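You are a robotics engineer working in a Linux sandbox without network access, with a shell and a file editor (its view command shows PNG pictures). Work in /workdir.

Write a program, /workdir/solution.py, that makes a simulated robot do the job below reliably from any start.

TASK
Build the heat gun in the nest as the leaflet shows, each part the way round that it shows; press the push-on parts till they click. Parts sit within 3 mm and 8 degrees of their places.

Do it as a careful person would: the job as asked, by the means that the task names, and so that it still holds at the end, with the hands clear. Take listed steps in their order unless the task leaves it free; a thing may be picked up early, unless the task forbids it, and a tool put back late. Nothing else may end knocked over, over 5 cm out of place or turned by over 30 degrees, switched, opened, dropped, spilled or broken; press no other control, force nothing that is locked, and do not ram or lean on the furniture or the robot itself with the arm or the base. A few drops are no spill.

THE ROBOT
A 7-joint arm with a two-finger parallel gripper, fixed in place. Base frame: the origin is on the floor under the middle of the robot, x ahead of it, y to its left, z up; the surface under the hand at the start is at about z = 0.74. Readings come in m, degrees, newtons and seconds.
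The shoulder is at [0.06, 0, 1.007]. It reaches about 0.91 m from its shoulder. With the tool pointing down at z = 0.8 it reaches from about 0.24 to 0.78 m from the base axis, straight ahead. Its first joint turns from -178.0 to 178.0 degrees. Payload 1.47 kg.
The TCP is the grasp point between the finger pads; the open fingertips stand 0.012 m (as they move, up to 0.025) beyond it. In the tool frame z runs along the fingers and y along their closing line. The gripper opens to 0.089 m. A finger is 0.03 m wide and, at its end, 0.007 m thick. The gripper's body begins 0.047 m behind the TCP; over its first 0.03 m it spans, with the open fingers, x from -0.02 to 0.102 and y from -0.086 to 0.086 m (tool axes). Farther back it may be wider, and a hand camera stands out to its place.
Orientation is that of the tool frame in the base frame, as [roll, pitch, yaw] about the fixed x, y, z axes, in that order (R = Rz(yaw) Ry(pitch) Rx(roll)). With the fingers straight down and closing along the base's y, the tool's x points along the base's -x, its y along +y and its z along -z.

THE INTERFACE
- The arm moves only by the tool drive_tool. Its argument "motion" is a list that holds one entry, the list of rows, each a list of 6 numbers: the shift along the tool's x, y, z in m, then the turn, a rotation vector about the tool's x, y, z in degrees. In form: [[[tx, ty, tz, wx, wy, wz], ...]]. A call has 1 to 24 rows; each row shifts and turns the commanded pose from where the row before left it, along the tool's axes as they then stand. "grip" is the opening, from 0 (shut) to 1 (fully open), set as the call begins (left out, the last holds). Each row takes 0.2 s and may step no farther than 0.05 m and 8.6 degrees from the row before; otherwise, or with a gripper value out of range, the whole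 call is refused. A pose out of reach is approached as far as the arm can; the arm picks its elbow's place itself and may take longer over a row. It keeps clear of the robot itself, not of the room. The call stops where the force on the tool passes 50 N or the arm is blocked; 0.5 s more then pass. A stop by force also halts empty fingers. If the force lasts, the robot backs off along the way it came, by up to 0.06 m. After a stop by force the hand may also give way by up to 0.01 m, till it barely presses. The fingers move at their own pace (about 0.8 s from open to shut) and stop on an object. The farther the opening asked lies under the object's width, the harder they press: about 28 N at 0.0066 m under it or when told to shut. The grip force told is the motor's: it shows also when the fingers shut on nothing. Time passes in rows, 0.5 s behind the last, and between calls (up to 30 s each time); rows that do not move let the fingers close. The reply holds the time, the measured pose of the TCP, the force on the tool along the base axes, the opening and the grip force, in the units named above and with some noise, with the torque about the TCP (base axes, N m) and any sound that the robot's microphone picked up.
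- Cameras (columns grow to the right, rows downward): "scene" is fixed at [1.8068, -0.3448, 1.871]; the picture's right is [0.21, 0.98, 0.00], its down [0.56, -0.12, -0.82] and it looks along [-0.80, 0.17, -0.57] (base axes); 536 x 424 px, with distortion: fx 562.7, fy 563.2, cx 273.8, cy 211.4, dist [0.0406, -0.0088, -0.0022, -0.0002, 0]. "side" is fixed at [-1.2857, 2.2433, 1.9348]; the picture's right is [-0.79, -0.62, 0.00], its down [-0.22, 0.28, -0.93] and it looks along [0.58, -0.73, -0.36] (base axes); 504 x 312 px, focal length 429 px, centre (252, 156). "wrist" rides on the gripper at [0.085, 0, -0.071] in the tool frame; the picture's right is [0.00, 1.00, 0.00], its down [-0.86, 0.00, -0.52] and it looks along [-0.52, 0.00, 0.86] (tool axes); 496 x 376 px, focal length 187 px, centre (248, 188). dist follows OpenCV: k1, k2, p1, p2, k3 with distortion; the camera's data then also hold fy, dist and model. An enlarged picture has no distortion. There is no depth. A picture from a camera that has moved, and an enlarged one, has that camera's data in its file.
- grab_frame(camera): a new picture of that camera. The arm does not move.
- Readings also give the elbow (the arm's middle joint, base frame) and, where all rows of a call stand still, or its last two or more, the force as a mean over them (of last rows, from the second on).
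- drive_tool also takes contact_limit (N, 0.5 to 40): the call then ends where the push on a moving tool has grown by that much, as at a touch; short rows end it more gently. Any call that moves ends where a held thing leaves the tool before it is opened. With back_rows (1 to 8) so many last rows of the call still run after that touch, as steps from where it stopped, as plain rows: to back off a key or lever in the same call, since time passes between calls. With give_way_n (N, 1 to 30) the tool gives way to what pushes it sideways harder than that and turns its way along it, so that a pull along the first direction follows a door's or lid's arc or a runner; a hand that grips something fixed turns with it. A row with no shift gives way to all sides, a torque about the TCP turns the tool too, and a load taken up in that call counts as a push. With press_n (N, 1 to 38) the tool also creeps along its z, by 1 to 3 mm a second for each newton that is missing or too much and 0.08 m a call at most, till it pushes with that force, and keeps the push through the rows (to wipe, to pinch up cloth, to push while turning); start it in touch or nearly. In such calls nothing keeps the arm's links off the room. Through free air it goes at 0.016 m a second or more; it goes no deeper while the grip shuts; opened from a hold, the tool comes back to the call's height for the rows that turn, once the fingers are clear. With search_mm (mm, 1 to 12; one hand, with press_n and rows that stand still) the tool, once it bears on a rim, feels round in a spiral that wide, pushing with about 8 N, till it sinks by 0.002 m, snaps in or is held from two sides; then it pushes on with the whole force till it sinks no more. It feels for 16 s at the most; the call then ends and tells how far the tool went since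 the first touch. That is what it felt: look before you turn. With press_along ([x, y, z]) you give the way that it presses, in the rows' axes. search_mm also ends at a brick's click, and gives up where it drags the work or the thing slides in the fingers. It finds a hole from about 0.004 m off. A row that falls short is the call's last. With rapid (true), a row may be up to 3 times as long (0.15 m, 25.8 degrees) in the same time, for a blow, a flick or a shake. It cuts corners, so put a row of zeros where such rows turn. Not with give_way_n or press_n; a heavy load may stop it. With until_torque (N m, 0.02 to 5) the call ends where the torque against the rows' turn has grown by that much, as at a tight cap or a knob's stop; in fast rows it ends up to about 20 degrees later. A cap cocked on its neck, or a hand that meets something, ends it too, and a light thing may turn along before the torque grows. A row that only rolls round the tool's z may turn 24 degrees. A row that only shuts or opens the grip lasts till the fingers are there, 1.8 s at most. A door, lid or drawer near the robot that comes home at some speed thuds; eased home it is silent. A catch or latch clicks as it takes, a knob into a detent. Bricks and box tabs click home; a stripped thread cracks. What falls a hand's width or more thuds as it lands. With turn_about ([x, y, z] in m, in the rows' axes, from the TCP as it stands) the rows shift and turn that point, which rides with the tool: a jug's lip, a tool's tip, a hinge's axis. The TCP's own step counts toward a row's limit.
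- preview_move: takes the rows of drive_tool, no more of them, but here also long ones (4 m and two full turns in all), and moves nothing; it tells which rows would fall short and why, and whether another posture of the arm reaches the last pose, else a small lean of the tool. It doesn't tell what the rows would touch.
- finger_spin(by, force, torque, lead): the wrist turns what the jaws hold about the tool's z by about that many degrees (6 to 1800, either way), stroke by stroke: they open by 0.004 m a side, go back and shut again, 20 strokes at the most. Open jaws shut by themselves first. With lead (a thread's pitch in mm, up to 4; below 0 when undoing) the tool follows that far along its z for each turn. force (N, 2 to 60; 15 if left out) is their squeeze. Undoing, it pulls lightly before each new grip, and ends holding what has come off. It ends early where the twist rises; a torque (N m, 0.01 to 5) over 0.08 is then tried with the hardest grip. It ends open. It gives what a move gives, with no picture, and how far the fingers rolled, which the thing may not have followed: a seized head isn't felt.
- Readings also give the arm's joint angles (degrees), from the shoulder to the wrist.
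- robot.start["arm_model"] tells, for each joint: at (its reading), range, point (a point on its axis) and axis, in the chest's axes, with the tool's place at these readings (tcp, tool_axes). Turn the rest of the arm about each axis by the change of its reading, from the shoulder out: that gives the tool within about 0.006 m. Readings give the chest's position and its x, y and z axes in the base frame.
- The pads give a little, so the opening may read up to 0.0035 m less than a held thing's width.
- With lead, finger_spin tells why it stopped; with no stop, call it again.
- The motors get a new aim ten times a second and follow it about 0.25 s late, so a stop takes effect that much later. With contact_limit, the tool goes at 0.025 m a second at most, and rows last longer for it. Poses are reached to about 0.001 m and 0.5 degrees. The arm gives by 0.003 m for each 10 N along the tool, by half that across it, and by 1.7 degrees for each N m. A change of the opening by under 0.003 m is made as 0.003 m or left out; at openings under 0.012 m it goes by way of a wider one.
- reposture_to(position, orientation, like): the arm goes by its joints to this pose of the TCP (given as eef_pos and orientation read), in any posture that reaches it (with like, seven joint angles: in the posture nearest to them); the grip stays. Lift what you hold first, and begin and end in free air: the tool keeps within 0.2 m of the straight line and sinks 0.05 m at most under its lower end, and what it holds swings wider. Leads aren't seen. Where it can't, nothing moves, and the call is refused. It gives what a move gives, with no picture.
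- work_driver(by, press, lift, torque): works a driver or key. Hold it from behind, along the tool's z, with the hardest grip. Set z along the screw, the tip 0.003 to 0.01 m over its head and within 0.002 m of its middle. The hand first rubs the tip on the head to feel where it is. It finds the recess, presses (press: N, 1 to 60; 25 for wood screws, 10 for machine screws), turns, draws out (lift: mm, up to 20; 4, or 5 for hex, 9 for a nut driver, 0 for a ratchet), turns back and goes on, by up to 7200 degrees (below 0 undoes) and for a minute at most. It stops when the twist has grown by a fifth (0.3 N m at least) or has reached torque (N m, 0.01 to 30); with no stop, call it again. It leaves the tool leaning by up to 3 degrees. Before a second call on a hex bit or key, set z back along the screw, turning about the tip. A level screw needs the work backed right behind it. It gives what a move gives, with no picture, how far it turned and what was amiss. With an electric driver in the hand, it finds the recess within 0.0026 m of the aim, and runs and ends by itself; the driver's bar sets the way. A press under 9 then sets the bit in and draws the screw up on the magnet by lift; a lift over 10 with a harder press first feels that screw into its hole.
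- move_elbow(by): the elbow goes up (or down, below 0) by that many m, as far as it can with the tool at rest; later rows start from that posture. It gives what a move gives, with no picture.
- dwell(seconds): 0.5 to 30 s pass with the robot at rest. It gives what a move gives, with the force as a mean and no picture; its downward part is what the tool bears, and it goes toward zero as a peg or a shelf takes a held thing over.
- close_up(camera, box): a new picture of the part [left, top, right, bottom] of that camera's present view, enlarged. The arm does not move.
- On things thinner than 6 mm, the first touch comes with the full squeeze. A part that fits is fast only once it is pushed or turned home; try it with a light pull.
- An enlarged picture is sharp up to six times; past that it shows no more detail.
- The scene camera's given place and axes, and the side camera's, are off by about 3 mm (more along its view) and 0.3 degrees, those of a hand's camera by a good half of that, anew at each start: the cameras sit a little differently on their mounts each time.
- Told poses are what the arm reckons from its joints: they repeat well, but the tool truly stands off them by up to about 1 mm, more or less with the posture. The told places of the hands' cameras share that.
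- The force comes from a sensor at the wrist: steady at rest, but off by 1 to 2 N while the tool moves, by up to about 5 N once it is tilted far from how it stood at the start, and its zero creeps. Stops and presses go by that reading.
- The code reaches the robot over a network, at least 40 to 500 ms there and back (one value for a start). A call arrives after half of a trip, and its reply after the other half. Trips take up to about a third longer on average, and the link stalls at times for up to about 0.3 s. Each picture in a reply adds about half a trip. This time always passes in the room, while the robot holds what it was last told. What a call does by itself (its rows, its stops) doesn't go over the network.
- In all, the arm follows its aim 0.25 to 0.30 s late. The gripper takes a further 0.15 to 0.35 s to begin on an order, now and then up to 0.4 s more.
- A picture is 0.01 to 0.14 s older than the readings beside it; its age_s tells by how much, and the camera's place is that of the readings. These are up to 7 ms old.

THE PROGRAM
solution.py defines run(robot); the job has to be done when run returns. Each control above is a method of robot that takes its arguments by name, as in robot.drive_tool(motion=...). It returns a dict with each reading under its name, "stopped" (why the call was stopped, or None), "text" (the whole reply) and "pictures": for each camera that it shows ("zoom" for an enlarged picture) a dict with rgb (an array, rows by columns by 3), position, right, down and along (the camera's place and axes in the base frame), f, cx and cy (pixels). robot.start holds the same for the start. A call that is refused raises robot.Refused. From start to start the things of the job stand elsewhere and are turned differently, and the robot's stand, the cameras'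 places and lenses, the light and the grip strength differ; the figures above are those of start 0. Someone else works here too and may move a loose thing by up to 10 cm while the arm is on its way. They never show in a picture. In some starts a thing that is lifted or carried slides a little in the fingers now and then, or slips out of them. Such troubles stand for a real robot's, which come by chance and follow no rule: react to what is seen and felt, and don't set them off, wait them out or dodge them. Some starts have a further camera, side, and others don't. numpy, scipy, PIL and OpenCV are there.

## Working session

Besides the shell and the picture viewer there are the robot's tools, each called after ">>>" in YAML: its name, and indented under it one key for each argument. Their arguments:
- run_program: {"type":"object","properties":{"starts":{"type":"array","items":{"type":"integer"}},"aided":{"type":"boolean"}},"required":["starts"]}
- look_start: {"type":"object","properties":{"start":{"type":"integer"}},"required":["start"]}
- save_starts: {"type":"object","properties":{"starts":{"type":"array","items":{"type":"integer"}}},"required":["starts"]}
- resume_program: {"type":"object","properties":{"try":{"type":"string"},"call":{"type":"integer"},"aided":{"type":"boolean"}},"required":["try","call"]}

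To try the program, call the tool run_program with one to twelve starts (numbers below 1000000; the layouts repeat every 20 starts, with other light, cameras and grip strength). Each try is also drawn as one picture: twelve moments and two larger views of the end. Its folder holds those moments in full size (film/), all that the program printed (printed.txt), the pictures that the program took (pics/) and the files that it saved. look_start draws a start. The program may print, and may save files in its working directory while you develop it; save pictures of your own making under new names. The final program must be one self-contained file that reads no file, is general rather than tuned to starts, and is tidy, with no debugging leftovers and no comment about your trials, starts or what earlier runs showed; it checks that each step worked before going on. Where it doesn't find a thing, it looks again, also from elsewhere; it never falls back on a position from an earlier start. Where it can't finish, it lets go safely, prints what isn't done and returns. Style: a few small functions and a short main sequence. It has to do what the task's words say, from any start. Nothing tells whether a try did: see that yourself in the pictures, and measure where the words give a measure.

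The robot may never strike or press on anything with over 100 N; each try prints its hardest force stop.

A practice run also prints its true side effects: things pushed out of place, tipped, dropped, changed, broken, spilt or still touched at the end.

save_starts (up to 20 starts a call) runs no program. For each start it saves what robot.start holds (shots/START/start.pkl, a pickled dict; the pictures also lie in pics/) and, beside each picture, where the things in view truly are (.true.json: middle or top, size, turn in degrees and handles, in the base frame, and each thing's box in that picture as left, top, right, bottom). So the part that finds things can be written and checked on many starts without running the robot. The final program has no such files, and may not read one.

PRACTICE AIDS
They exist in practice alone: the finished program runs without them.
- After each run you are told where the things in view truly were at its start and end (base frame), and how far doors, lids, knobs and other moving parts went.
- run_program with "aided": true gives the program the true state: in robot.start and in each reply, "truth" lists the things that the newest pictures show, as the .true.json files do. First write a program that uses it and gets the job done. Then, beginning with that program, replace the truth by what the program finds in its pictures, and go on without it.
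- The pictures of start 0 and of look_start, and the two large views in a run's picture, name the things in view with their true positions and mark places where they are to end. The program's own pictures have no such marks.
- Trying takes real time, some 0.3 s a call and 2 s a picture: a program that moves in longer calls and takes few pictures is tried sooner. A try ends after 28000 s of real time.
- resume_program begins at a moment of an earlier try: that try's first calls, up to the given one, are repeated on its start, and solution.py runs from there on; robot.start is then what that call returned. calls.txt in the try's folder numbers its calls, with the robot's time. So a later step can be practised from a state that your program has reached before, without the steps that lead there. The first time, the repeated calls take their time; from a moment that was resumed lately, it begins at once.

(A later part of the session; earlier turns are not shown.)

```bash
cd /workdir; ls; wc -l src/*.py; cat src/a_geometry.py src/b_models.py
```

```text
dev
ph15
ph15b
pics
runs
shots
solution.py
src
start0
sv
v
  149 src/a_geometry.py
  207 src/b_models.py
  275 src/c_vision.py
  166 src/d_planning.py
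  128 src/e_arm.py
  216 src/f_finding.py
  331 src/g_building.py
 1472 total
"""Builds the heat gun in its nest, step by step as the leaflet shows.

Things are found by fitting solid models to the edges in the wrist camera's pictures.
Lengths are in mm and angles in degrees; poses are 4x4 matrices in the base frame.
"""
from collections import namedtuple
from contextlib import suppress
from functools import lru_cache
from itertools import islice, product

import cv2
import numpy as np
from scipy.optimize import linear_sum_assignment
from scipy.spatial import ConvexHull
from scipy.spatial.transform import Rotation

inv, norm = np.linalg.inv, np.linalg.norm
X, Y, Z = np.eye(3)


# ---------------------------------------------------------------- geometry

def pose(x=0, y=0, z=0, rx=0, ry=0, rz=0):
    """A pose from a shift and a rotation vector."""
    T = np.eye(4)
    T[:3, :3] = Rotation.from_rotvec([rx, ry, rz], degrees=True).as_matrix()
    T[:3, 3] = x, y, z
    return T


def unpose(T):
    return np.r_[T[:3, 3], Rotation.from_matrix(T[:3, :3]).as_rotvec(degrees=True)]


def apply(T, points):
    return np.asarray(points, float) @ T[:3, :3].T + T[:3, 3]


def unit(v):
    return v / (norm(v, axis=-1, keepdims=True) + 1e-12)


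def angle(a, b):
    return np.degrees(np.arctan2(norm(np.cross(a, b)), a @ b))


def bearing(v):
    return np.degrees(np.arctan2(v[1], v[0]))


def wrap(degrees):
    return (degrees + 180) % 360 - 180


def swing(a, b):
    """The least rotation that takes direction a to direction b."""
    axis = np.cross(a, b)
    return pose(0, 0, 0, *unit(axis if norm(axis) > 1e-6 else np.cross(a, [1, 2, 3])) * angle(a, b))


def about(point, T):
    """The motion T, made about a point instead of the origin."""
    return pose(*point) @ T @ pose(*-point)


def grid(xs, ys, zs=(0,)):
    return np.stack(np.meshgrid(xs, ys, zs, indexing="ij"), -1).reshape(-1, 3).astype(float)


def box(x0, x1, y0, y1, z0, z1, bevel=0):
    """Corners of a box whose top edges are bevelled."""
    top = grid((x0 + bevel, x1 - bevel), (y0 + bevel, y1 - bevel), (z1,))
    return np.r_[grid((x0, x1), (y0, y1), (z0, z1 - bevel)), top]


def prism(outline, z0, z1):
    return np.array([(x, y, z) for x, y in outline for z in (z0, z1)], float)


def bar(section, x0, x1):
    return np.array([(x, y, z) for y, z in section for x in (x0, x1)], float)


def lathe(*profile, sides=32):
    """Points of a round solid about z, from (radius, z) pairs."""
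    a = (np.arange(sides) + 0.5) * 2 * np.pi / sides
    return np.concatenate([np.c_[r * np.cos(a), r * np.sin(a), 0 * a + z] for r, z in profile])


def placed(T, *solids):
    return [apply(T, solid) for solid in solids]


def paired(*solids):
    """The solids and their mirror images across y = 0."""
    return [solid * [1, side, 1] for solid in solids for side in (1, -1)]


def hull_planes(hull):
    return np.unique(hull.equations.round(5), axis=0)


def hull_edges(hull, step):
    """Points along a hull's edges, each with the edge's direction and the normals of its two faces."""
    n, edges = hull.equations[:, :3], []
    for i, k in np.argwhere(hull.neighbors > np.arange(len(n))[:, None]):
        j = hull.neighbors[i, k]
        if n[i] @ n[j] < 0.9999:
            a, b = hull.points[np.delete(hull.simplices[i], k)]
            count = max(1, int(norm(b - a) / step))
            edges += [(a + (b - a) * (m + 0.5) / count, unit(b - a), n[i], n[j]) for m in range(count)]
    return edges


class Shape:
    """A union of convex solids. Those given as `bulk` fill space, but their edges are not looked for."""

    def __init__(self, *solids, bulk=(), step=1.5):
        self.solids = [*solids, *bulk]
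        hulls = [ConvexHull(points) for points in self.solids]
        self.faces = [hull_planes(hull) for hull in hulls]
        self.first = np.cumsum([0] + [len(p) for p in self.faces[:-1]])
        self.planes = np.concatenate(self.faces).astype(np.float32)
        self.edges = np.array([e for hull in hulls[:len(solids)] for e in hull_edges(hull, step)])
        self.corners = np.concatenate(self.solids)
        self.centre = np.average([s.mean(0) for s in self.solids], 0, [hull.volume for hull in hulls])
        self.middle = (self.corners.min(0) + self.corners.max(0)) / 2
        self.radius = norm(self.corners - self.centre, axis=1).max()

    def hides(self, points, eye):
        """Which points this shape hides from the eye."""
        rays = unit(eye - points)
        hidden = norm(np.cross(self.centre - points, rays), axis=1) < self.radius
        gap = points[hidden].astype(np.float32) @ self.planes[:, :3].T + self.planes[:, 3] + 0.03
        rate = rays[hidden].astype(np.float32) @ self.planes[:, :3].T + 1e-9
        if len(gap):
            enter = np.maximum.reduceat(np.where(rate < 0, -gap / rate, 0), self.first, axis=1)
            leave = np.minimum.reduceat(np.where(rate > 0, -gap / rate, 1e9), self.first, axis=1)
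            hidden[hidden] = (enter < leave).any(axis=1)
        return hidden

    def outline(self, eye):
        """Points and directions of the silhouettes and creases that face the eye."""
        p, t, n1, n2 = self.edges.transpose(1, 0, 2)
        ray = unit(eye - p)
        a, b = (ray * n1).sum(1) > 0, (ray * n2).sum(1) > 0
        sharp = (n1 * n2).sum(1) < 0.87
        keep = ((a != b) | (a & sharp)) & (np.abs((ray * t).sum(1)) < 0.95)
        return p[keep], t[keep]


# ---------------------------------------------------------------- models
# The gun's frame: x runs along the barrel from its rear end, z = 0 is where the halves meet.

HANDLE = pose(96, rz=-15)
NEST_HEIGHT = 54
POCKETS = {"cutout": (0, -43.1, 24, 12), "switch": (-8, -69, 16, 26), "board": (0, -105.9, 26, 32),
           "capacitor": (0, -135.4, 26, 12), "inlet": (0, -157.3, 24, 17)}
TRIGGER_PIN = pose(9.46, -62)


def finger_tip(gap):
    """How far the fingertips stand beyond the TCP at an opening."""
    return np.sqrt(55 ** 2 - (gap / 2 - 9) ** 2) - 30.1


def finger_solids(gap):
    plate = [(x * side, z) for x, z in [(13, 0), (16, -3), (16, -40)] for side in (1, -1)]
    solids = [box(-15, 15, 0, 2, -38.5, -1.5), np.array([(x, y, z) for x, z in plate for y in (2, 6.95)]),
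              box(-8, 8, 6, 13.9, -45, -11.7)]
    links = bar([(1, -48), (7, -38), (15, -38), (40, -62), (40, -75), (1, -75)], -17, 17)
    return paired(*placed(pose(0, gap / 2, finger_tip(gap)), *solids, links))


@lru_cache(maxsize=None)
def finger_shape(gap):
    solids = finger_solids(gap)
    return Shape(*solids[:6], bulk=solids[6:] + [box(-20, 20, -55, 55, -150, -47)])


def nest_shape():
    def post(half, length):
        return bar([(half, -42), (half, -15), (half + 4, -8), (half + 12, -8), (half + 12, -42)], -length / 2, length / 2)

    def cradle(half):
        return *paired(post(half, 18)), box(-9, 9, -half, half, -42, -29.5)
    return Shape(*placed(pose(29), *cradle(29.5)), *placed(pose(139), *cradle(29.5)), apply(pose(rz=90), post(0.5, 36)),
                 *placed(HANDLE @ pose(y=-159, rz=-90), *cradle(25.5)), box(94, 164.4, -157, -143, -42, -41.9),
                 box(-22, 183.6, -189.7, 54.7, -NEST_HEIGHT, -42, 1.5), step=2.5)


def lower_shape():
    ribs = [(0, 3.1, 21), (10.2, 13.1, 21), (48.5, 51.4, 6), (55, 58.1, 14.3), (84, 87.1, 14.3), (90.65, 93.6, 9),
            (102.7, 111.7, 18.5), (116.8, 120, 17.8)]
    barrel = paired(box(0, 174, 26, 29, -8, 0), box(171, 189, 17.8, 24.3, -1, -0.05), box(138.5, 154.5, 24, 26, -1, 7, 0.7),
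                    *[box(x0, x1, r + 1, 27, -4, -0.05) for x0, x1, r in ribs])
    handle = [box(-21, -18, -149, -33, -8, -0.05), box(18, 21, -149, -86.5, -8, -0.05), box(18, 21, -53.5, -24, -8, -0.05),
              box(-25, -18, -168.8, -148.9, -8, 0), box(18, 25, -168.8, -148.9, -8, 0),
              apply(TRIGGER_PIN, lathe((2.35, -13), (2.35, 4), (1, 7), sides=16))]
    for x, y, width, length in POCKETS.values():
        for w, d, turn in (width, length, 0), (width, length, 180), (0.7 * length, width, 90), (0.7 * length, width, -90):
            handle += placed(pose(x, y, rz=turn), box(-w / 2, w / 2, d / 2 + 0.6, d / 2 + 2.6, -16.5, -3, 0.7))
    shell = paired(bar([(26, -8), (29, -8), (23, -23), (20, -20)], 0, 174), bar([(20, -20), (23, -23), (8, -29), (0, -29), (0, -26)], 0, 174),
                   bar([(18, -1), (24, -1), (17, -17), (13, -13)], 171, 189), bar([(13, -13), (17, -17), (0, -24), (0, -18)], 171, 189))
    grip = [box(-20, 20, -150, -27, -21, -16.5), box(-25, 25, -168.8, -148.9, -29, -16.5), box(-21, -18, -168, -33, -17, -8),
            box(18, 21, -168, -24, -17, -12), box(16, 18, -129, -121, -8, 7), box(-18, -16, -129, -121, -8, 7)]
    return Shape(*barrel, *placed(HANDLE, *handle), bulk=shell + placed(HANDLE, *grip), step=2)


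def upper_shape():
    def arch(half, height, radius):
        a = np.linspace(0, np.pi / 2, 6)
        side = np.r_[[(half, 0)], np.c_[half - radius + radius * np.cos(a), height - radius + radius * np.sin(a)]]
        return np.r_[side, side * [-1, 1]]
    vents = [box(19.2 + 6 * i, 21.8 + 6 * i, -11, 11, 28, 29.1) for i in range(6)]
    handle = placed(HANDLE @ pose(rz=-90), bar(arch(21, 20.9, 13), 20, 150), bar([(25, 0), (25, 22), (18, 29), (-18, 29), (-25, 22), (-25, 0)], 148.9, 168.8),
                    box(64.85, 116.8, -3.06, 3.06, 15, 23.4))
    return Shape(bar(arch(29, 29, 21), 0.5, 7), bar(arch(29, 29, 21), 7, 173.6), bar(arch(24, 24, 23.9), 170, 188.5), *handle, *vents,
                 apply(pose(75.2), lathe((3.1, 28), (3.1, 36), (2.1, 37), sides=16)), box(106.2, 162, -6, 6, 28, 29.1), step=2)


def block(width, length, height, *marks):
    """A bevelled block with marks (x0, x1, y0, y1) on its top."""
    body = box(-width / 2, width / 2, -length / 2, length / 2, 0, height, 1)
    return body, *[box(*mark, height - 1, height + 0.1 + 0.02 * i) for i, mark in enumerate(marks)]


def disc(half, *radii):
    return Shape(lathe((24, -half), (25, 1 - half), (25, half - 1), (24, half)),
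                 *[lathe((r, -half - 0.05 * i), (r, half + 0.05 * i)) for i, r in enumerate(radii, 1)])


def rings(z, *radii):
    """Circles that show on a flat face at height z."""
    return [lathe((r, z - 0.05 * i), (r, z + 0.05 * i), sides=32 if r > 8 else 16) for i, r in enumerate(radii, 1)]


class Thing:
    """Something on the table: its shape, its main colour, and its pose once it has been found."""

    def __init__(self, name, colour, shape, rests=None, turns=1):
        self.name, self.colour, self.shape, self.turns = name, colour, shape, turns
        self.rests = rests or [pose(z=-shape.corners[:, 2].min())]
        self.pose, self.origin, self.seat, self.seated, self.clicked = None, None, pose(), False, False

    @property
    def centre(self):
        return apply(self.pose, self.shape.centre)


ROUND = 24


class Part(Thing):
    """A part of the gun.

    seat: its place in the gun's frame. turns: how many turns about its z look alike (ROUND if all do).
    holds: where the fingers can pinch it. ups: its directions that can point up at rest, the usual one first.
    depth: how far it goes into or onto its seat. push: the way it is pushed on, if it is a push-on part.
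    """

    def __init__(self, name, colour, shape, seat, holds, ups, depth, turns=1, push=None, base="lower half", two_faced=False):
        super().__init__(name, colour, shape, [resting(shape, up) for up in ups], turns)
        self.seat, self.holds, self.depth, self.push, self.base = seat, holds, depth, push, base
        self.alike = [pose(rz=360 * i / turns) @ pose(rx=flip) for i in range(turns) for flip in (0, 180)[:1 + two_faced]]

    @property
    def done(self):
        return self.seated and (self.push is None or self.clicked)


def resting(shape, up):
    """The pose in which a shape comes to rest on z = 0 when put down with this direction up."""
    planes = hull_planes(ConvexHull(shape.corners))
    for _ in range(4):
        rate = planes[:, :3] @ -up
        plane = planes[np.argmax(rate / -(planes[:, :3] @ shape.centre + planes[:, 3]))]
        up = -unit(plane[:3])
    return pose(z=-plane[3]) @ swing(up, Z)


def hold(width, frame, across, up):
    """A pinch along the frame's y, on faces that span the given ranges of its x and z."""
    return width, frame, grid(np.linspace(*across, 13), (0,), np.linspace(*up, 13))


def block_holds(width, length, height):
    return [hold(width, pose(rz=90), (-length / 2, length / 2), (1, height - 1)),
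            hold(length, pose(), (-width / 2, width / 2), (1, height - 1))]


def round_hold(radius, z0, z1):
    return hold(2 * radius, pose(), (0, 0), (z0, z1))


def face_hold(thickness, middle, radius):
    width, frame, patch = hold(thickness, pose(z=middle, rx=90), (-radius, radius), (-radius, radius))
    return width, frame, patch[norm(patch, axis=1) < radius + 0.01]


def gun_parts():
    """The parts, in the leaflet's order."""
    def in_pocket(name, colour, height, *solids, turns=2, ups=(Z, X, Y, -Z)):
        x, y, width, length = POCKETS[name]
        return Part(name, colour, Shape(*solids), HANDLE @ pose(x, y, -16.5), block_holds(width, length, height), ups, 14, turns)

    every_way = Z, X, -X, Y, -Y, -Z
    terminals = [(-2.5, 2.5, y - 1.5, y + 1.5) for y in (-7, 0, 7)]
    fins = [box(4.1 * i - 0.85, 4.1 * i + 0.85, -3, 14, 2, 28.5) for i in range(-2, 3)]
    blade = [(4.6, 4.5), (7.9, 7.3), (15.9, 7.3), (21.15, -22.6), (12.5, -23.1), (4.6, -22.6)]
    housing_holds = lambda z0, z1: [hold(42, HANDLE @ pose(rz=90), (-112, -88), (z0, z1)), hold(58, pose(), (35, 60), (z0, z1))]
    return [
        Part("lower half", "green", lower_shape(), pose(), housing_holds(-8, 0), [Z], 22, base="nest"),
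        Part("heater", "plain", Shape(lathe((20.7, 0), (21.5, 0.8), (21.5, 3.2), (20.7, 4)), lathe((17.45, 4), (17.45, 127.8))),
             pose(112.25, ry=90), [round_hold(17.45, 30, 110)], [X], 22, ROUND),
        Part("vane ring", "blue", disc(4, 20.4, 10.3), pose(98.15, ry=90), [face_hold(8, 0, 24), round_hold(25, -3, 3)],
             [X, Z], 25, ROUND, two_faced=True),
        Part("motor", "plain", Shape(lathe((13.9, 0), (13.9, 6)), lathe((13.9, 6), (13.9, 36.5), (12.7, 37.7)), lathe((4.5, 37), (4.5, 39.4), (3.9, 40)),
                                     lathe((1.57, 38), (1.57, 54), (0.9, 55), sides=16)),
             pose(90, ry=-90), [round_hold(13.9, 1, 36)], [Z, X], 14, ROUND),
        Part("fan wheel", "plain", Shape(lathe((22.5, 0), (22.5, 2)), lathe((22.5, 14.5), (22.5, 16)), *rings(16, 16, 5, 1.9), *rings(0, 1.9),
                                         bulk=[lathe((20, 1), (20, 15))], step=0.45),
             pose(46.3, ry=-90), [face_hold(16, 8, 22), round_hold(22.2, 0, 16)], [Z, X, -Z], 11.3, ROUND, X, "motor"),
        Part("air grille", "dark", disc(3, 18.7), pose(6.65, ry=90), [face_hold(6, 0, 24), round_hold(25, -2, 2)],
             [X, Z], 25, ROUND, two_faced=True),
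        Part("trigger", "red", Shape(prism(blade, 0, 23), lathe((5.75, 0), (5.75, 23)), *rings(23, 2.9), *rings(0, 2.9)), HANDLE @ TRIGGER_PIN @ pose(z=-11.5),
             [hold(30.2, pose(y=-7.8), (8, 16), (0, 23))], every_way, 19),
        in_pocket("switch", "plain", 28, *block(16, 26, 28, (-5.5, 5.5, -10, 10), *terminals)),
        Part("board", "blue", Shape(box(-13, 13, -16, 16, 0, 4, 0.5), box(-9, 9, -14.6, -5.5, 2, 19.4, 1), *fins), HANDLE @ pose(*POCKETS["board"][:2], -16.5),
             [hold(18.1, pose(rz=90), (-3, 14), (4, 28.5))], (Z, X, -X, Y, -Y, -Z), 14),
        in_pocket("cutout", "plain", 28, *block(24, 12, 28, (5, 9, -2.5, 2.5), (-9, -5, -2.5, 2.5))),
        in_pocket("inlet", "plain", 30, *block(24, 17, 30, (4, 8, 2.5, 7.5), (-8, -4, 2.5, 7.5)), prism([(-5, 0), (5, 0), (0, -7)], 29, 30.1), turns=1, ups=every_way),
        in_pocket("capacitor", "yellow", 28, *block(26, 12, 28)),
        Part("upper half", "green", upper_shape(), pose(), housing_holds(0, 8), [Z], 14, push=-Z),
        Part("heat shield", "dark", Shape(lathe((28.7, 0), (28.7, 17.5), (24.5, 44)), *rings(0, 26.2), *rings(44, 18.35)),
             pose(174, ry=90), [round_hold(28.5, 0, 17.5)], [X, Z, -Z], 67, ROUND, -X, "heater"),
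        Part("nozzle", "plain", Shape(lathe((19.8, 0), (19.8, 18), (6, 39.5)), lathe((6, 39.5), (5.7, 54)), *rings(0, 18.7)),
             pose(222, ry=90), [round_hold(19.8, 0, 18)], [X - 0.4 * Z, Z], 19, ROUND, -X, "heater"),
        Part("knob", "red", Shape(lathe((11.05, 0), (11.05, 12.7), (9.7, 14)), *rings(0, 3.3)), pose(75.2, z=29.2), [round_hold(11, 0, 13)],
             [Z, X, -Z], 8, ROUND, -Z, "upper half"),
        Part("grip pad", "dark", Shape(box(-11.5, 11.5, -32, 32, 0, 10.5, 1.5), box(-3.3, 3.3, -26.3, 26.3, -0.05, 1)), HANDLE @ pose(y=-90.8, z=21),
             [hold(23, pose(rz=90), (-16, 16), (0, 9))], [Z, X, -Z], 3, 2, -Z, "upper half"),
    ]


RACK_PLACES = {"heater": pose(-65.7, 39.6, 31.8, ry=90), "vane ring": pose(59.2, -26.2, 34, ry=90),
               "air grille": pose(15.4, -26.2, 34, ry=90), "heat shield": pose(-73.7, -26.5, 37.9, ry=90)}


def fixtures():
    """The leaflet on its stand, the nest and the rack."""
    sheet = apply(pose(ry=30.5), box(0, 2, -213.3, 213.3, 0, 330))
    stand = np.r_[apply(pose(3), sheet), grid((210,), (-213, 213))]
    cradles = [box(x - 8, x + 8, -50, -2, 0, 20) for x in (15.4, 59.2)] + [box(-72, -30, -50, -2, 0, 24), box(-50, 45, 20, 60, 0, 24)]
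    return (Thing("leaflet", "plain", Shape(sheet, bulk=[stand], step=6), [pose()]), Thing("nest", "brown", nest_shape()),
            Thing("rack", "brown", Shape(box(-80.4, 80.4, -64.7, 64.7, 0, 5.5, 1), bulk=cradles, step=2.5)))
```

```bash
cd /workdir; cat src/c_vision.py src/d_planning.py
```

```text
# ---------------------------------------------------------------- vision

FLAT = (5, 5, 0, 0, 0, 5)
GROUND = pose(-500, -1000) @ np.diag([2, 2, 1, 1])
LEAST_SHARE = {"plain": 0.15, "dark": 0.4, "green": 0.3, "blue": 0.05, "red": 0.4, "brown": 0.04, "yellow": 0.4}


def chroma(rgb):
    level = np.log(cv2.GaussianBlur(rgb.astype(np.float32), (0, 0), 1) + 4)
    return level[..., ::2] - level[..., 1:2]


def sample(image, uv, mode=cv2.INTER_LINEAR):
    """The image's values at a 2-D array of pixel positions."""
    return cv2.remap(image, uv.astype(np.float32), None, mode)


def camera_pose(picture):
    T = np.eye(4)
    T[:3] = np.transpose([picture["right"], picture["down"], picture["along"], np.multiply(picture["position"], 1000)])
    return pose(*unpose(T))


class View:
    """A wrist picture with its camera's pose, the fingers that show in it and its edges."""

    def __init__(self, picture, mount, wood, fingers):
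        self.rgb, self.wood, self.fingers = picture["rgb"], wood, fingers
        self.f, self.centre = picture["f"], np.array([picture["cx"], picture["cy"]]) - 0.5
        self.camera = camera_pose(picture) @ mount
        image = cv2.GaussianBlur(self.rgb.astype(np.float32), (0, 0), 1.0)
        self.gx, self.gy = (cv2.Sobel(image, cv2.CV_32F, i, 1 - i, scale=1 / 8) for i in (1, 0))
        self.level = cv2.GaussianBlur(image, (0, 0), 2.0) + 25
        self.grain = float(np.median(norm((self.gx / self.level)[::4, ::4], axis=2))) + 0.001

    @property
    def eye(self):
        return self.camera[:3, 3]

    def project(self, points):
        q = apply(inv(self.camera), points)
        return self.f * q[..., :2] / np.maximum(q[..., 2:], 1) + self.centre

    def inside(self, uv, margin=3):
        return ((uv > margin) & (uv < np.array(self.rgb.shape[1::-1]) - margin)).all(-1)

    def tint(self, colour):
        """The pixels of a colour; "table" for the table's own, "plain" for other greys and whites."""
        off = chroma(self.rgb) - self.wood
        red, blue = off[..., 0] + 0.05, off[..., 1] - 0.13
        table = norm(off, axis=2) < 0.05
        plain = ~table & (np.abs(red) < 0.2) & (np.abs(blue + 0.05) < 0.3)
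        light = (self.level[..., 1] - 25) / np.percentile(self.rgb[..., 1], 90)
        smooth = norm(np.hypot(self.gx, self.gy) / self.level, axis=2) < 0.04 + 3 * self.grain
        return {"table": table & smooth & (light > 0.3), "plain": plain, "dark": (light < np.where(table, 0.3, 0.55)) & (np.abs(red) < 0.35),
                "green": (red < -0.35) & (blue < -0.2),
                "blue": blue > 0.25, "red": red > 0.45, "brown": red > 0.3, "yellow": (blue < -0.6) & (red > -0.05) & (red < 0.45)}[colour].astype(np.float32)

    def silhouette(self, shape, T):
        mask = np.zeros(self.rgb.shape[:2], np.uint8)
        for solid in placed(T, *shape.solids):
            uv = np.clip(self.project(solid), -9000, 9000).round().astype(np.int32)
            if (apply(inv(self.camera), solid)[:, 2] > 0).any():
                cv2.fillConvexPoly(mask, cv2.convexHull(uv), 1)
        return mask

    def seen(self, shape, T, others=(), most=900):
        """The shape's edge points that show in this picture, and their edges' normals there."""
        p, t = shape.outline(apply(inv(T), self.eye))
        p, t = apply(T, p), t @ T[:3, :3].T
        keep = np.flatnonzero(self.inside(self.project(p)))
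        keep = keep[::len(keep) // most + 1]
        for other, U in [self.fingers, *[entry for entry in others if entry[0] is not shape], (shape, T)]:
            if len(keep):
                keep = keep[~other.hides(apply(inv(U), p[keep]), apply(inv(U), self.eye))]
        p, t = p[keep], t[keep]
        return p, unit(self.project(p + 0.1 * t) - self.project(p))[:, ::-1] * [1, -1]

    def shows(self, shape, T):
        return self.inside(self.project(apply(T, shape.edges[::9, 0]))).any()

    def edge_offsets(self, uv, normal, sigma):
        """How far along each normal the picture's nearest edge lies (pixels), and how sure that is."""
        steps = np.arange(-int(2.5 * sigma) - 2, int(2.5 * sigma) + 3.0)
        line = uv[:, None] + steps[:, None] * normal[:, None]
        level = np.maximum(sample(self.level, uv[:, None]), 25)
        gx, gy = sample(self.gx, line) / level, sample(self.gy, line) / level
        nx, ny = normal[:, 0, None, None], normal[:, 1, None, None]
        g = np.maximum(norm(gx * nx + gy * ny, axis=2) - norm(gx * ny - gy * nx, axis=2), 0)
        left, mid, right = g[:, :-2], g[:, 1:-1], g[:, 2:]
        peak = (mid > left) & (mid >= right)
        at = steps[1:-1] + peak * 0.5 * (right - left) / np.maximum(2 * mid - left - right, 1e-9)
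        w = peak * mid ** 2 / (mid ** 2 + (4 * self.grain) ** 2) * np.sqrt(mid / (mid + 0.03)) * np.exp(-0.5 * (at / sigma) ** 2)
        total = w.sum(1)
        return (w * at).sum(1) / (total + 1e-9), total / (total + 0.15)

    def edge_maps(self, spread):
        """For eight directions of the normal, how near a good edge each pixel is."""
        maps, size = [], 2 * int(spread) + 1
        table = cv2.GaussianBlur(cv2.medianBlur(self.tint("table"), 5), (0, 0), 1.5)
        gx, gy = self.gx / self.level, self.gy / self.level
        tx, ty = (cv2.Sobel(table, cv2.CV_32F, i, 1 - i, scale=1 / 8) for i in (1, 0))
        for a in np.arange(8) * np.pi / 8:
            g = np.maximum(norm(gx * np.cos(a) + gy * np.sin(a), axis=2) - 2 * norm(gx * np.sin(a) - gy * np.cos(a), axis=2), 0)
            border = np.maximum(np.abs(tx * np.cos(a) + ty * np.sin(a)) - 2 * np.abs(tx * np.sin(a) - ty * np.cos(a)), 0)
            g = (g ** 2 / (g ** 2 + (4 * self.grain) ** 2 + 0.015 ** 2) + 3 * border).astype(np.float32)
            maps.append(cv2.blur(cv2.dilate(g, np.ones((size, size))), (size, size)))
        return np.array(maps)


def edge_equations(view, shape, T, reach, others, *frames):
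    """Normal equations for small motions of the shape in the given frames, and how well each edge point is matched."""
    p, normal = view.seen(shape, T, others)
    if len(p) < 3:
        return np.zeros((6 * len(frames),) * 2), np.zeros(6 * len(frames)), np.zeros(len(p))
    q = apply(inv(view.camera), p)
    offset, weight = view.edge_offsets(view.project(p), normal, np.clip(reach * view.f / np.median(q[:, 2]), 0.8, 30))
    push = np.c_[normal, -(normal * q[:, :2]).sum(1) / q[:, 2]] @ view.camera[:3, :3].T
    J = np.hstack([np.c_[push @ F[:3, :3], np.radians(np.cross(p - F[:3, 3], push)) @ F[:3, :3]] for F in frames])
    weighted = J.T * weight / (0.3 + reach) ** 2
    return weighted @ J, weighted @ (offset * q[:, 2] / view.f), weight


def reaches(first):
    """Shrinking distances within which an edge is looked for."""
    return [*np.geomspace(first, 0.15, 4 + int(2.5 * np.log(first / 0.15))), 0.15]


def fit(shape, T, views, slack=FLAT, reach=2, others=(), axes=np.eye(4)):
    """Moves the shape onto the edges in the views, by about `slack` along and about the axes. Gives the pose and a score."""
    stiffness, moved = (np.array(slack) + 1e-4) ** -2, np.zeros(6)
    for reach in reaches(reach):
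        frame = pose(*apply(T, shape.centre), *unpose(axes)[3:])
        H, b, weights = np.diag(stiffness), -stiffness * moved, []
        for view in views:
            dH, db, weight = edge_equations(view, shape, T, reach, others, frame)
            depth = np.r_[0.008 * apply(inv(frame), view.eye), 0, 0, 0]
            trust = inv(np.eye(6) + dH @ (np.outer(depth, depth) + np.diag([0.1] * 3 + [5 / shape.radius] * 3) ** 2))
            H, b, weights = H + trust @ dH, b + trust @ db, np.r_[weights, weight]
        step = np.linalg.solve(H, b)
        T, moved = frame @ pose(*step) @ inv(frame) @ T, moved + step
    return T, weights.sum() / (len(weights) + 5)


def locate(shape, T, views, slack, loose, others, axes):
    """Like fit, but takes a pose within the `loose` slack instead if that suits the views clearly better."""
    best, top = fit(shape, T, views, slack, 1.5, others, axes)
    for reach, shift in (2.5, 0 * X), (6, 0 * X), (2, X), (2, -X), (2, Y), (2, -Y):
        if top < 0.5 or not shift.any():
            U, score = fit(shape, pose(*axes[:3, :3] @ (0.6 * shift * loose[:3])) @ T, views, loose, reach, others, axes)
            if score > top + 0.04:
                best, top = U, score
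    return best, top


def match(view, shape, T, others):
    """How much of the shape's edges the view bears out."""
    weights = edge_equations(view, shape, T, 0.2, others, T)[2]
    return weights.sum() / (len(weights) + 5)


def calibrate(shape, T, views, finger_views):
    """Finds how the camera truly sits on the hand, from views of one fixed thing and of the fingers."""
    stiffness, moved, mount = np.array([5, 5, 10, .05, .05, 5, 2, 2, 2, .2, .2, .2]) ** -2, np.zeros(12), pose()
    for reach in reaches(3) + [0.15] * 2:
        H, b = np.diag(stiffness), -stiffness * moved
        for view in views:
            dH, db, _ = edge_equations(view, shape, T, reach, (), T, view.camera)
            H, b = H + dH, b + db
        for view in finger_views:
            dH, db, _ = edge_equations(view, *view.fingers, reach, (), view.camera)
            H[6:, 6:], b[6:] = H[6:, 6:] + dH, b[6:] + db
        step = np.linalg.solve(H, b)
        T, mount, moved = T @ pose(*step[:6]), mount @ pose(*-step[6:]), moved + step
        for view in views + finger_views:
            view.camera = view.camera @ pose(*-step[6:])
    return T, mount


def lying_poses(thing, rests, spot):
    """The thing on a surface point, in each of these rests and turned every way that looks different."""
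    for rest in rests:
        upright = abs(rest[2, 2]) > 0.99
        rest = pose(*-apply(rest, thing.shape.centre)[:2]) @ rest
        step = 15 if upright and thing.turns == ROUND else min(7.5, 750 / thing.shape.radius)
        for yaw in np.arange(0, 360 / thing.turns if upright else 360, step):
            yield pose(*spot, rz=yaw) @ rest


def search(thing, view, poses, radius, others=()):
    """The best fit of a thing in a view, from any of these poses shifted by up to `radius`. Gives the pose and a score."""
    shape, pitch = thing.shape, max(1.5, min(7, thing.shape.radius / 20), radius / 40)
    steps = np.arange(-radius, radius + pitch, pitch)
    shifts = grid(steps, steps)
    shifts = shifts[norm(shifts, axis=1) <= radius]
    maps = view.edge_maps(0.5 * pitch * view.f / norm(view.eye - poses[0][:3, 3]))
    tint, ranked = view.tint(thing.colour), []
    inner = np.concatenate([0.6 * s.mean(0) + 0.4 * s[::len(s) // 4] for s in shape.solids])
    inner = inner[::len(inner) // 30 + 1]
    for T in poses:
        p, normal = view.seen(shape, T, most=250)
        p, bins = p[::len(p) // 70 + 1], np.round(np.arctan2(normal[:, 1], normal[:, 0]) * 8 / np.pi).astype(int)[::len(p) // 70 + 1] % 8
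        edges = sum(sample(maps[k], view.project(p[bins == k, None] + shifts), cv2.INTER_NEAREST).sum(0) for k in set(bins))
        colour = sample(tint, view.project(apply(T, inner)[:, None] + shifts), cv2.INTER_NEAREST).mean(0)
        merit = edges / (len(p) + 5) * np.minimum(1, 0.3 + 2.5 * colour)
        ranked.append((merit.max(), pose(*shifts[merit.argmax()]) @ T, colour[merit.argmax()]))
    ranked.sort(key=lambda entry: -entry[0])
    fits = [fit(shape, T, [view], FLAT, 0.8 * pitch, others) for _, T, colour in ranked[:5] if colour > 0.03]
    for T, _ in sorted(fits, key=lambda found: found[1])[-1:]:
        fits.append(fit(shape, about(apply(T, shape.middle), pose(rz=180)) @ T, [view], FLAT, 0.8 * pitch, others))
    fits = [(T, score) for T, score in fits if colour_share(thing, T, view) > LEAST_SHARE[thing.colour]]
    return max(fits, key=lambda found: found[1], default=(None, 0))


def recognise(part, view, rests, spot, radius, others):
    """Searches for a part in each of these rests, and takes the one that accounts for most edges."""
    def support(T, score):
        return score and score * np.sqrt(len(view.seen(part.shape, T, others, most=9999)[0]))
    return max([search(part, view, list(lying_poses(part, [rest], spot)), radius, others) for rest in rests], key=lambda found: support(*found))


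def colour_share(thing, T, view):
    """How much of the thing's silhouette has its main colour."""
    mask = view.silhouette(thing.shape, T) > view.silhouette(*view.fingers)
    return view.tint(thing.colour)[mask].sum() / (mask.sum() + 1)


def wood_colour(views):
    """The chroma of the table top: the commonest among the pale, warm pixels."""
    colours = np.concatenate([chroma(view.rgb)[::6, ::6][view.rgb[::6, ::6, 1] > 90] for view in views])
    colour = np.median(colours[colours[:, 0] > colours[:, 1] + 0.08], axis=0)
    for radius in 0.1, 0.05, 0.03:
        colour = np.median(colours[norm(colours - colour, axis=1) < radius], axis=0)
    return colour


def grown(mask, radius):
    """A mask of ground cells, widened by a radius, or narrowed if that is negative."""
    if radius < 0:
        return ~grown(~mask, -radius)
    return cv2.distanceTransform((~mask).astype(np.uint8), cv2.DIST_L2, 5) * GROUND[0, 0] <= radius


def ground(views, level, known, colour=None):
    """The ground cells that any view shows, past the known things, in a colour or at all."""
    cells = False
    for view in views:
        hidden = sum(view.silhouette(*entry) for entry in [*known, view.fingers])
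        rim = 2 * int(5 * view.f / (view.eye[2] - level)) + 3
        shown = (cv2.dilate(hidden, np.ones((rim, rim))) == 0) * (view.tint(colour) if colour else np.float32(1))
        lens = np.c_[view.f * np.eye(3, 2), np.r_[view.centre, 1]]
        to_pixels = lens @ (inv(view.camera) @ pose(z=level) @ GROUND)[:3, [0, 1, 3]]
        cells |= cv2.warpPerspective(shown, to_pixels, (800, 1000), flags=cv2.INTER_LINEAR | cv2.WARP_INVERSE_MAP) > 0.7
    return cells


def table_top(views, level):
    """The ground cells within the table's outline."""
    bare = grown(grown(ground(views, level, [], "table"), -15), 15)
    return cv2.fillConvexPoly(np.zeros(bare.shape, np.uint8), cv2.convexHull(cv2.findNonZero(bare.astype(np.uint8))), 1) > 0


def unknown_cells(views, level, known):
    """The ground cells, amid the bare table, that something unknown covers in all views."""
    bare = grown(grown(ground(views, level, known, "table"), -6), 6)
    return grown(grown(bare, 70), -74) & ground(views, level, known) & ~bare


def patches(cells, level):
    """The middles and radii of the solid patches among some ground cells, the largest first."""
    count, labels = cv2.connectedComponents(grown(grown(cells, -5), 5).astype(np.uint8))
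    found = [apply(pose(z=level) @ GROUND, np.c_[np.argwhere(labels == i)[:, ::-1], np.zeros((labels == i).sum())]) for i in range(1, count)]
    return [(p.mean(0), norm(p - p.mean(0), axis=1).max()) for p in sorted(found, key=len, reverse=True) if len(p) > 25]


# ---------------------------------------------------------------- planning

DOWN = pose(rx=180)
MARGINS = np.array([0.5, 1, 2, 4, 7])
Move = namedtuple("Move", "merit source grasp width spread goal short")


def skeleton(solid, step):
    """Points along a convex solid's edges."""
    return np.r_[solid, [edge[0] for edge in hull_edges(ConvexHull(solid), step)]]


FINGER = np.r_[np.concatenate([skeleton(solid, step) for solid, step in zip(finger_solids(0)[::2], (3, 2.2, 4, 9))]) - finger_tip(0) * Z,
               grid(np.linspace(-8, 8, 5), (10.5,), (-8.3,))]
BODY = np.r_[grid(np.linspace(-22, 22, 7), np.linspace(-52, 52, 11), (-44,)),
             skeleton(np.r_[box(-22, 22, -52, 52, -50, -44), box(-36, 36, -58, 58, -120, -110)], 20),
             skeleton(lathe((48, -110), (52, -290), sides=8), 30), skeleton(box(68, 112, -20, 20, -108, -58), 12),
             skeleton(box(30, 80, -9, 9, -125, -85), 20)]


def hand(gap):
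    """Points on the hand at an opening, in the tool's frame."""
    return np.concatenate([*paired(FINGER + [0, gap / 2, finger_tip(gap)]), BODY])


def open_gap(width, spread):
    return max(width + 2 * spread, 12.6)


class Relief:
    """A height map of the things around a place, in layers that are widened by each of MARGINS."""
    CELL, SIZE = 0.5, 1200

    def __init__(self, place, floor, things):
        self.corner = place[:2] - self.CELL * self.SIZE / 2
        height, layers = np.full((self.SIZE, self.SIZE), floor, np.float32), []
        for shape, T in things:
            for solid, planes in zip(placed(T, *shape.solids), shape.faces):
                self.add(height, solid, planes @ inv(T))
        for cells in np.diff(np.r_[0, MARGINS]) / self.CELL:
            height = cv2.dilate(height, cv2.getStructuringElement(cv2.MORPH_ELLIPSE, (2 * int(cells) + 1,) * 2))
            layers.append(height)
        self.layers = np.array(layers)

    def add(self, height, solid, planes):
        cells = np.clip((solid[:, :2] - self.corner) / self.CELL + 0.5, 0, self.SIZE - 1).astype(int)
        (i0, j0), (i1, j1) = cells.min(0), cells.max(0) + 1
        x, y = self.corner[0] + self.CELL * np.arange(i0, i1)[:, None], self.corner[1] + self.CELL * np.arange(j0, j1)
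        top, bottom = np.inf, -np.inf
        for a, b, c, d in planes:
            if c > -1e-4:
                top = np.minimum(top, -(a * x + b * y + d) / max(c, 1e-4))
            else:
                bottom = np.maximum(bottom, -(a * x + b * y + d) / c)
        height[i0:i1, j0:j1] = np.maximum(height[i0:i1, j0:j1], np.where(top >= bottom, top, 0))

    def overlap(self, tool, points, shifts=np.zeros((1, 3))):
        """How deep the tool's points sink into each layer (columns), for each shift along the tool's axes (rows)."""
        points, shifts = apply(tool, points), shifts @ tool[:3, :3].T
        points = points[points[:, 2] + shifts[:, 2].min() < self.layers[-1, ::4, ::4].max() + 5]
        if not len(points):
            return np.full((len(shifts), len(MARGINS)), -5.0)
        cells = ((points[:, 1::-1] - self.corner[::-1]) / self.CELL).astype(np.float32) + (shifts[:, None, 1::-1] / self.CELL).astype(np.float32)
        heights = [(sample(layer, cells, cv2.INTER_NEAREST) - points[:, 2].astype(np.float32)).max(1) for layer in self.layers]
        return np.transpose(heights) - shifts[:, 2:]


def posture(tool, shoulder):
    """The tool's lean (two rotation-vector parts) and its twist, both seen from the shoulder's bearing."""
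    local = pose(rz=-bearing(tool[:3, 3] - shoulder)) @ tool @ DOWN
    lean = swing(Z, local[:3, 2])
    return np.r_[unpose(lean)[3:5], bearing((inv(lean) @ local)[:3, 0])]


def from_posture(place, lean_and_twist, shoulder):
    rx, ry, twist = lean_and_twist
    return pose(*place, rz=bearing(place - shoulder)) @ pose(rx=rx, ry=ry) @ pose(rz=twist) @ DOWN


def strain(tool, shoulder):
    """How awkward a tool pose is for the arm; infinite if it is out of reach or the wrist would flip there."""
    along, flange = tool[:3, 2], apply(tool, [0, 0, -247]) - shoulder
    out = unit(flange * [1, 1, 0])
    ahead = unit(out - (out @ along) * along)
    wrist = flange - 76 * ahead
    stretch = norm(wrist)
    if along[2] > -0.42 or stretch > 635 or wrist @ out < 85:
        return np.inf
    pitch = np.arcsin(wrist[2] / stretch) - np.arccos((351 ** 2 + stretch ** 2 - 298 ** 2) / (2 * 351 * stretch)) - 0.22
    bend = (np.cos(pitch) * out + np.sin(pitch) * Z) @ ahead
    sideways, outward, twist = posture(tool, shoulder)
    if bend < 0.12 or abs(twist) > 168 - 0.9 * abs(sideways):
        return np.inf
    return 0.06 * np.hypot(sideways, outward) + 0.003 * abs(twist) + 0.03 * max(0, stretch - 600) + 4 * max(0, 0.45 - bend)


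def pinches(part, width, turned, patch):
    """The shifts that bring a tool, turned like this, over a hold's faces, and how well each would hold."""
    points, centre, tip = apply(inv(turned), patch), apply(inv(turned), part.shape.centre), finger_tip(width)
    x, z = points[:, 0], points[:, 2]
    reach = (np.ptp(x) + 22) // 4
    shifts = grid(x.mean() + 2 * np.arange(-reach, reach + 1), (0,), z.min() - tip + np.r_[5:18:1.0, 18:32:2.0])
    across, behind = 15 - np.abs(x - shifts[:, :1]), tip - 1.5 + shifts[:, 2:] - z
    depth = np.minimum(np.minimum(across, behind), np.minimum(37 - behind, (across + behind - 2) * 0.7))
    touch = (depth > 0.3) / np.maximum((depth > 0.3).sum(1, keepdims=True), 1)
    middle = touch @ points
    span = np.sqrt(12 * np.maximum(touch @ (points ** 2).sum(1) - (middle ** 2).sum(1), 0))
    quality = (np.minimum(depth.max(1), 10) + 0.3 * np.minimum(span, 22)
               - 0.04 * norm(middle - centre, axis=1) - 0.03 * np.abs(middle[:, 0] - shifts[:, 0]))
    return shifts[depth.max(1) > 3], quality[depth.max(1) > 3]


def pick_cost(relief, tool, width, shifts):
    """For each shift, the cost of closing the fingers there, and how far they can stand off the part before."""
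    shut, spreads = relief.overlap(tool, hand(width), shifts), np.array([6, 2.5])
    costs = np.array([np.where(np.maximum(shut, relief.overlap(tool, hand(open_gap(width, spread)), shifts)) < -1.2,
                               5 / MARGINS + 3 / spread, np.inf).min(1) for spread in spreads])
    return costs.min(0), spreads[costs.argmin(0)]


def release_cost(relief, tool, width, shifts, path, drop):
    """For each shift, the cost of coming in by the path and letting go at most `drop` higher, and how much higher."""
    states = [(tool, open_gap(width, 2)), (tool, width), *[(pose(*offset) @ tool, width) for offset in path]]
    short = np.maximum(np.max([relief.overlap(T, hand(gap), shifts) for T, gap in states], axis=0) + 0.8, 0)
    costs = np.where(short <= drop, 0.7 * short + 2.5 / MARGINS, np.inf)
    return costs.min(1), short[np.arange(len(short)), costs.argmin(1)]


def plan_move(part, goals, here, there, shoulder, path=(), drop=0):
    """The best grasp that takes a part from where it is to one of the goals, given the reliefs at both ends."""
    def options(poses, tool):
        costs = [(strain(T @ tool, shoulder) + 8 * abs(T[2] @ tool[:, 1]), i) for i, T in enumerate(poses)
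                 if T[2] @ tool[:, 2] < -0.42 and abs(T[2] @ tool[:, 1]) < 0.3]
        return [(cost, poses[i]) for cost, i in sorted(costs) if cost < np.inf]

    own, best = Relief(part.centre, 0, [(part.shape, part.pose)]), Move(-np.inf, *[None] * 6)
    sources, ways = [part.pose @ T for T in part.alike], []
    for (width, frame, patch), tilt, flip in product(part.holds, range(0, 360, 10), (0, 180)):
        turned = frame @ pose(ry=tilt) @ pose(rz=flip)
        middle = turned @ pose(*apply(inv(turned) @ frame, patch.mean(0)))
        ends = options(goals, middle)
        starts = ends and options(sources, middle)
        if starts:
            ways.append((starts[0][0] + ends[0][0], width, turned, apply(frame, patch), starts, ends))
    for rank, (_, width, turned, patch, starts, ends) in enumerate(sorted(ways, key=lambda way: way[0])):
        if best.width and rank > 30:
            break
        shifts, quality = pinches(part, width, turned, patch)
        for (end, goal), (start, source) in product(ends[:3], starts[::len(starts) // 13 + 1]):
            keep = np.flatnonzero(quality - start - end - 2 > best.merit)
            if len(keep):
                keep = keep[own.overlap(source @ turned, hand(width + 3), shifts[keep])[:, 0] < -0.8]
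            if len(keep):
                cost, short = release_cost(there, goal @ turned, width, shifts[keep], path, drop)
                merit = quality[keep] - start - end - cost
                good = merit - 1.5 > best.merit
                keep, merit, short = keep[good], merit[good], short[good]
            if len(keep):
                cost, spread = pick_cost(here, source @ turned, width, shifts[keep])
                i = np.argmax(merit - cost)
                move = Move(merit[i] - cost[i], source, turned @ pose(*shifts[keep[i]]), width, spread[i], goal, short[i])
                if move.merit > best.merit and max(strain(pose(z=z) @ T @ move.grasp, shoulder) for T in (source, goal) for z in (0, 110)) < np.inf:
                    best = move
    return best if best.width else None
```

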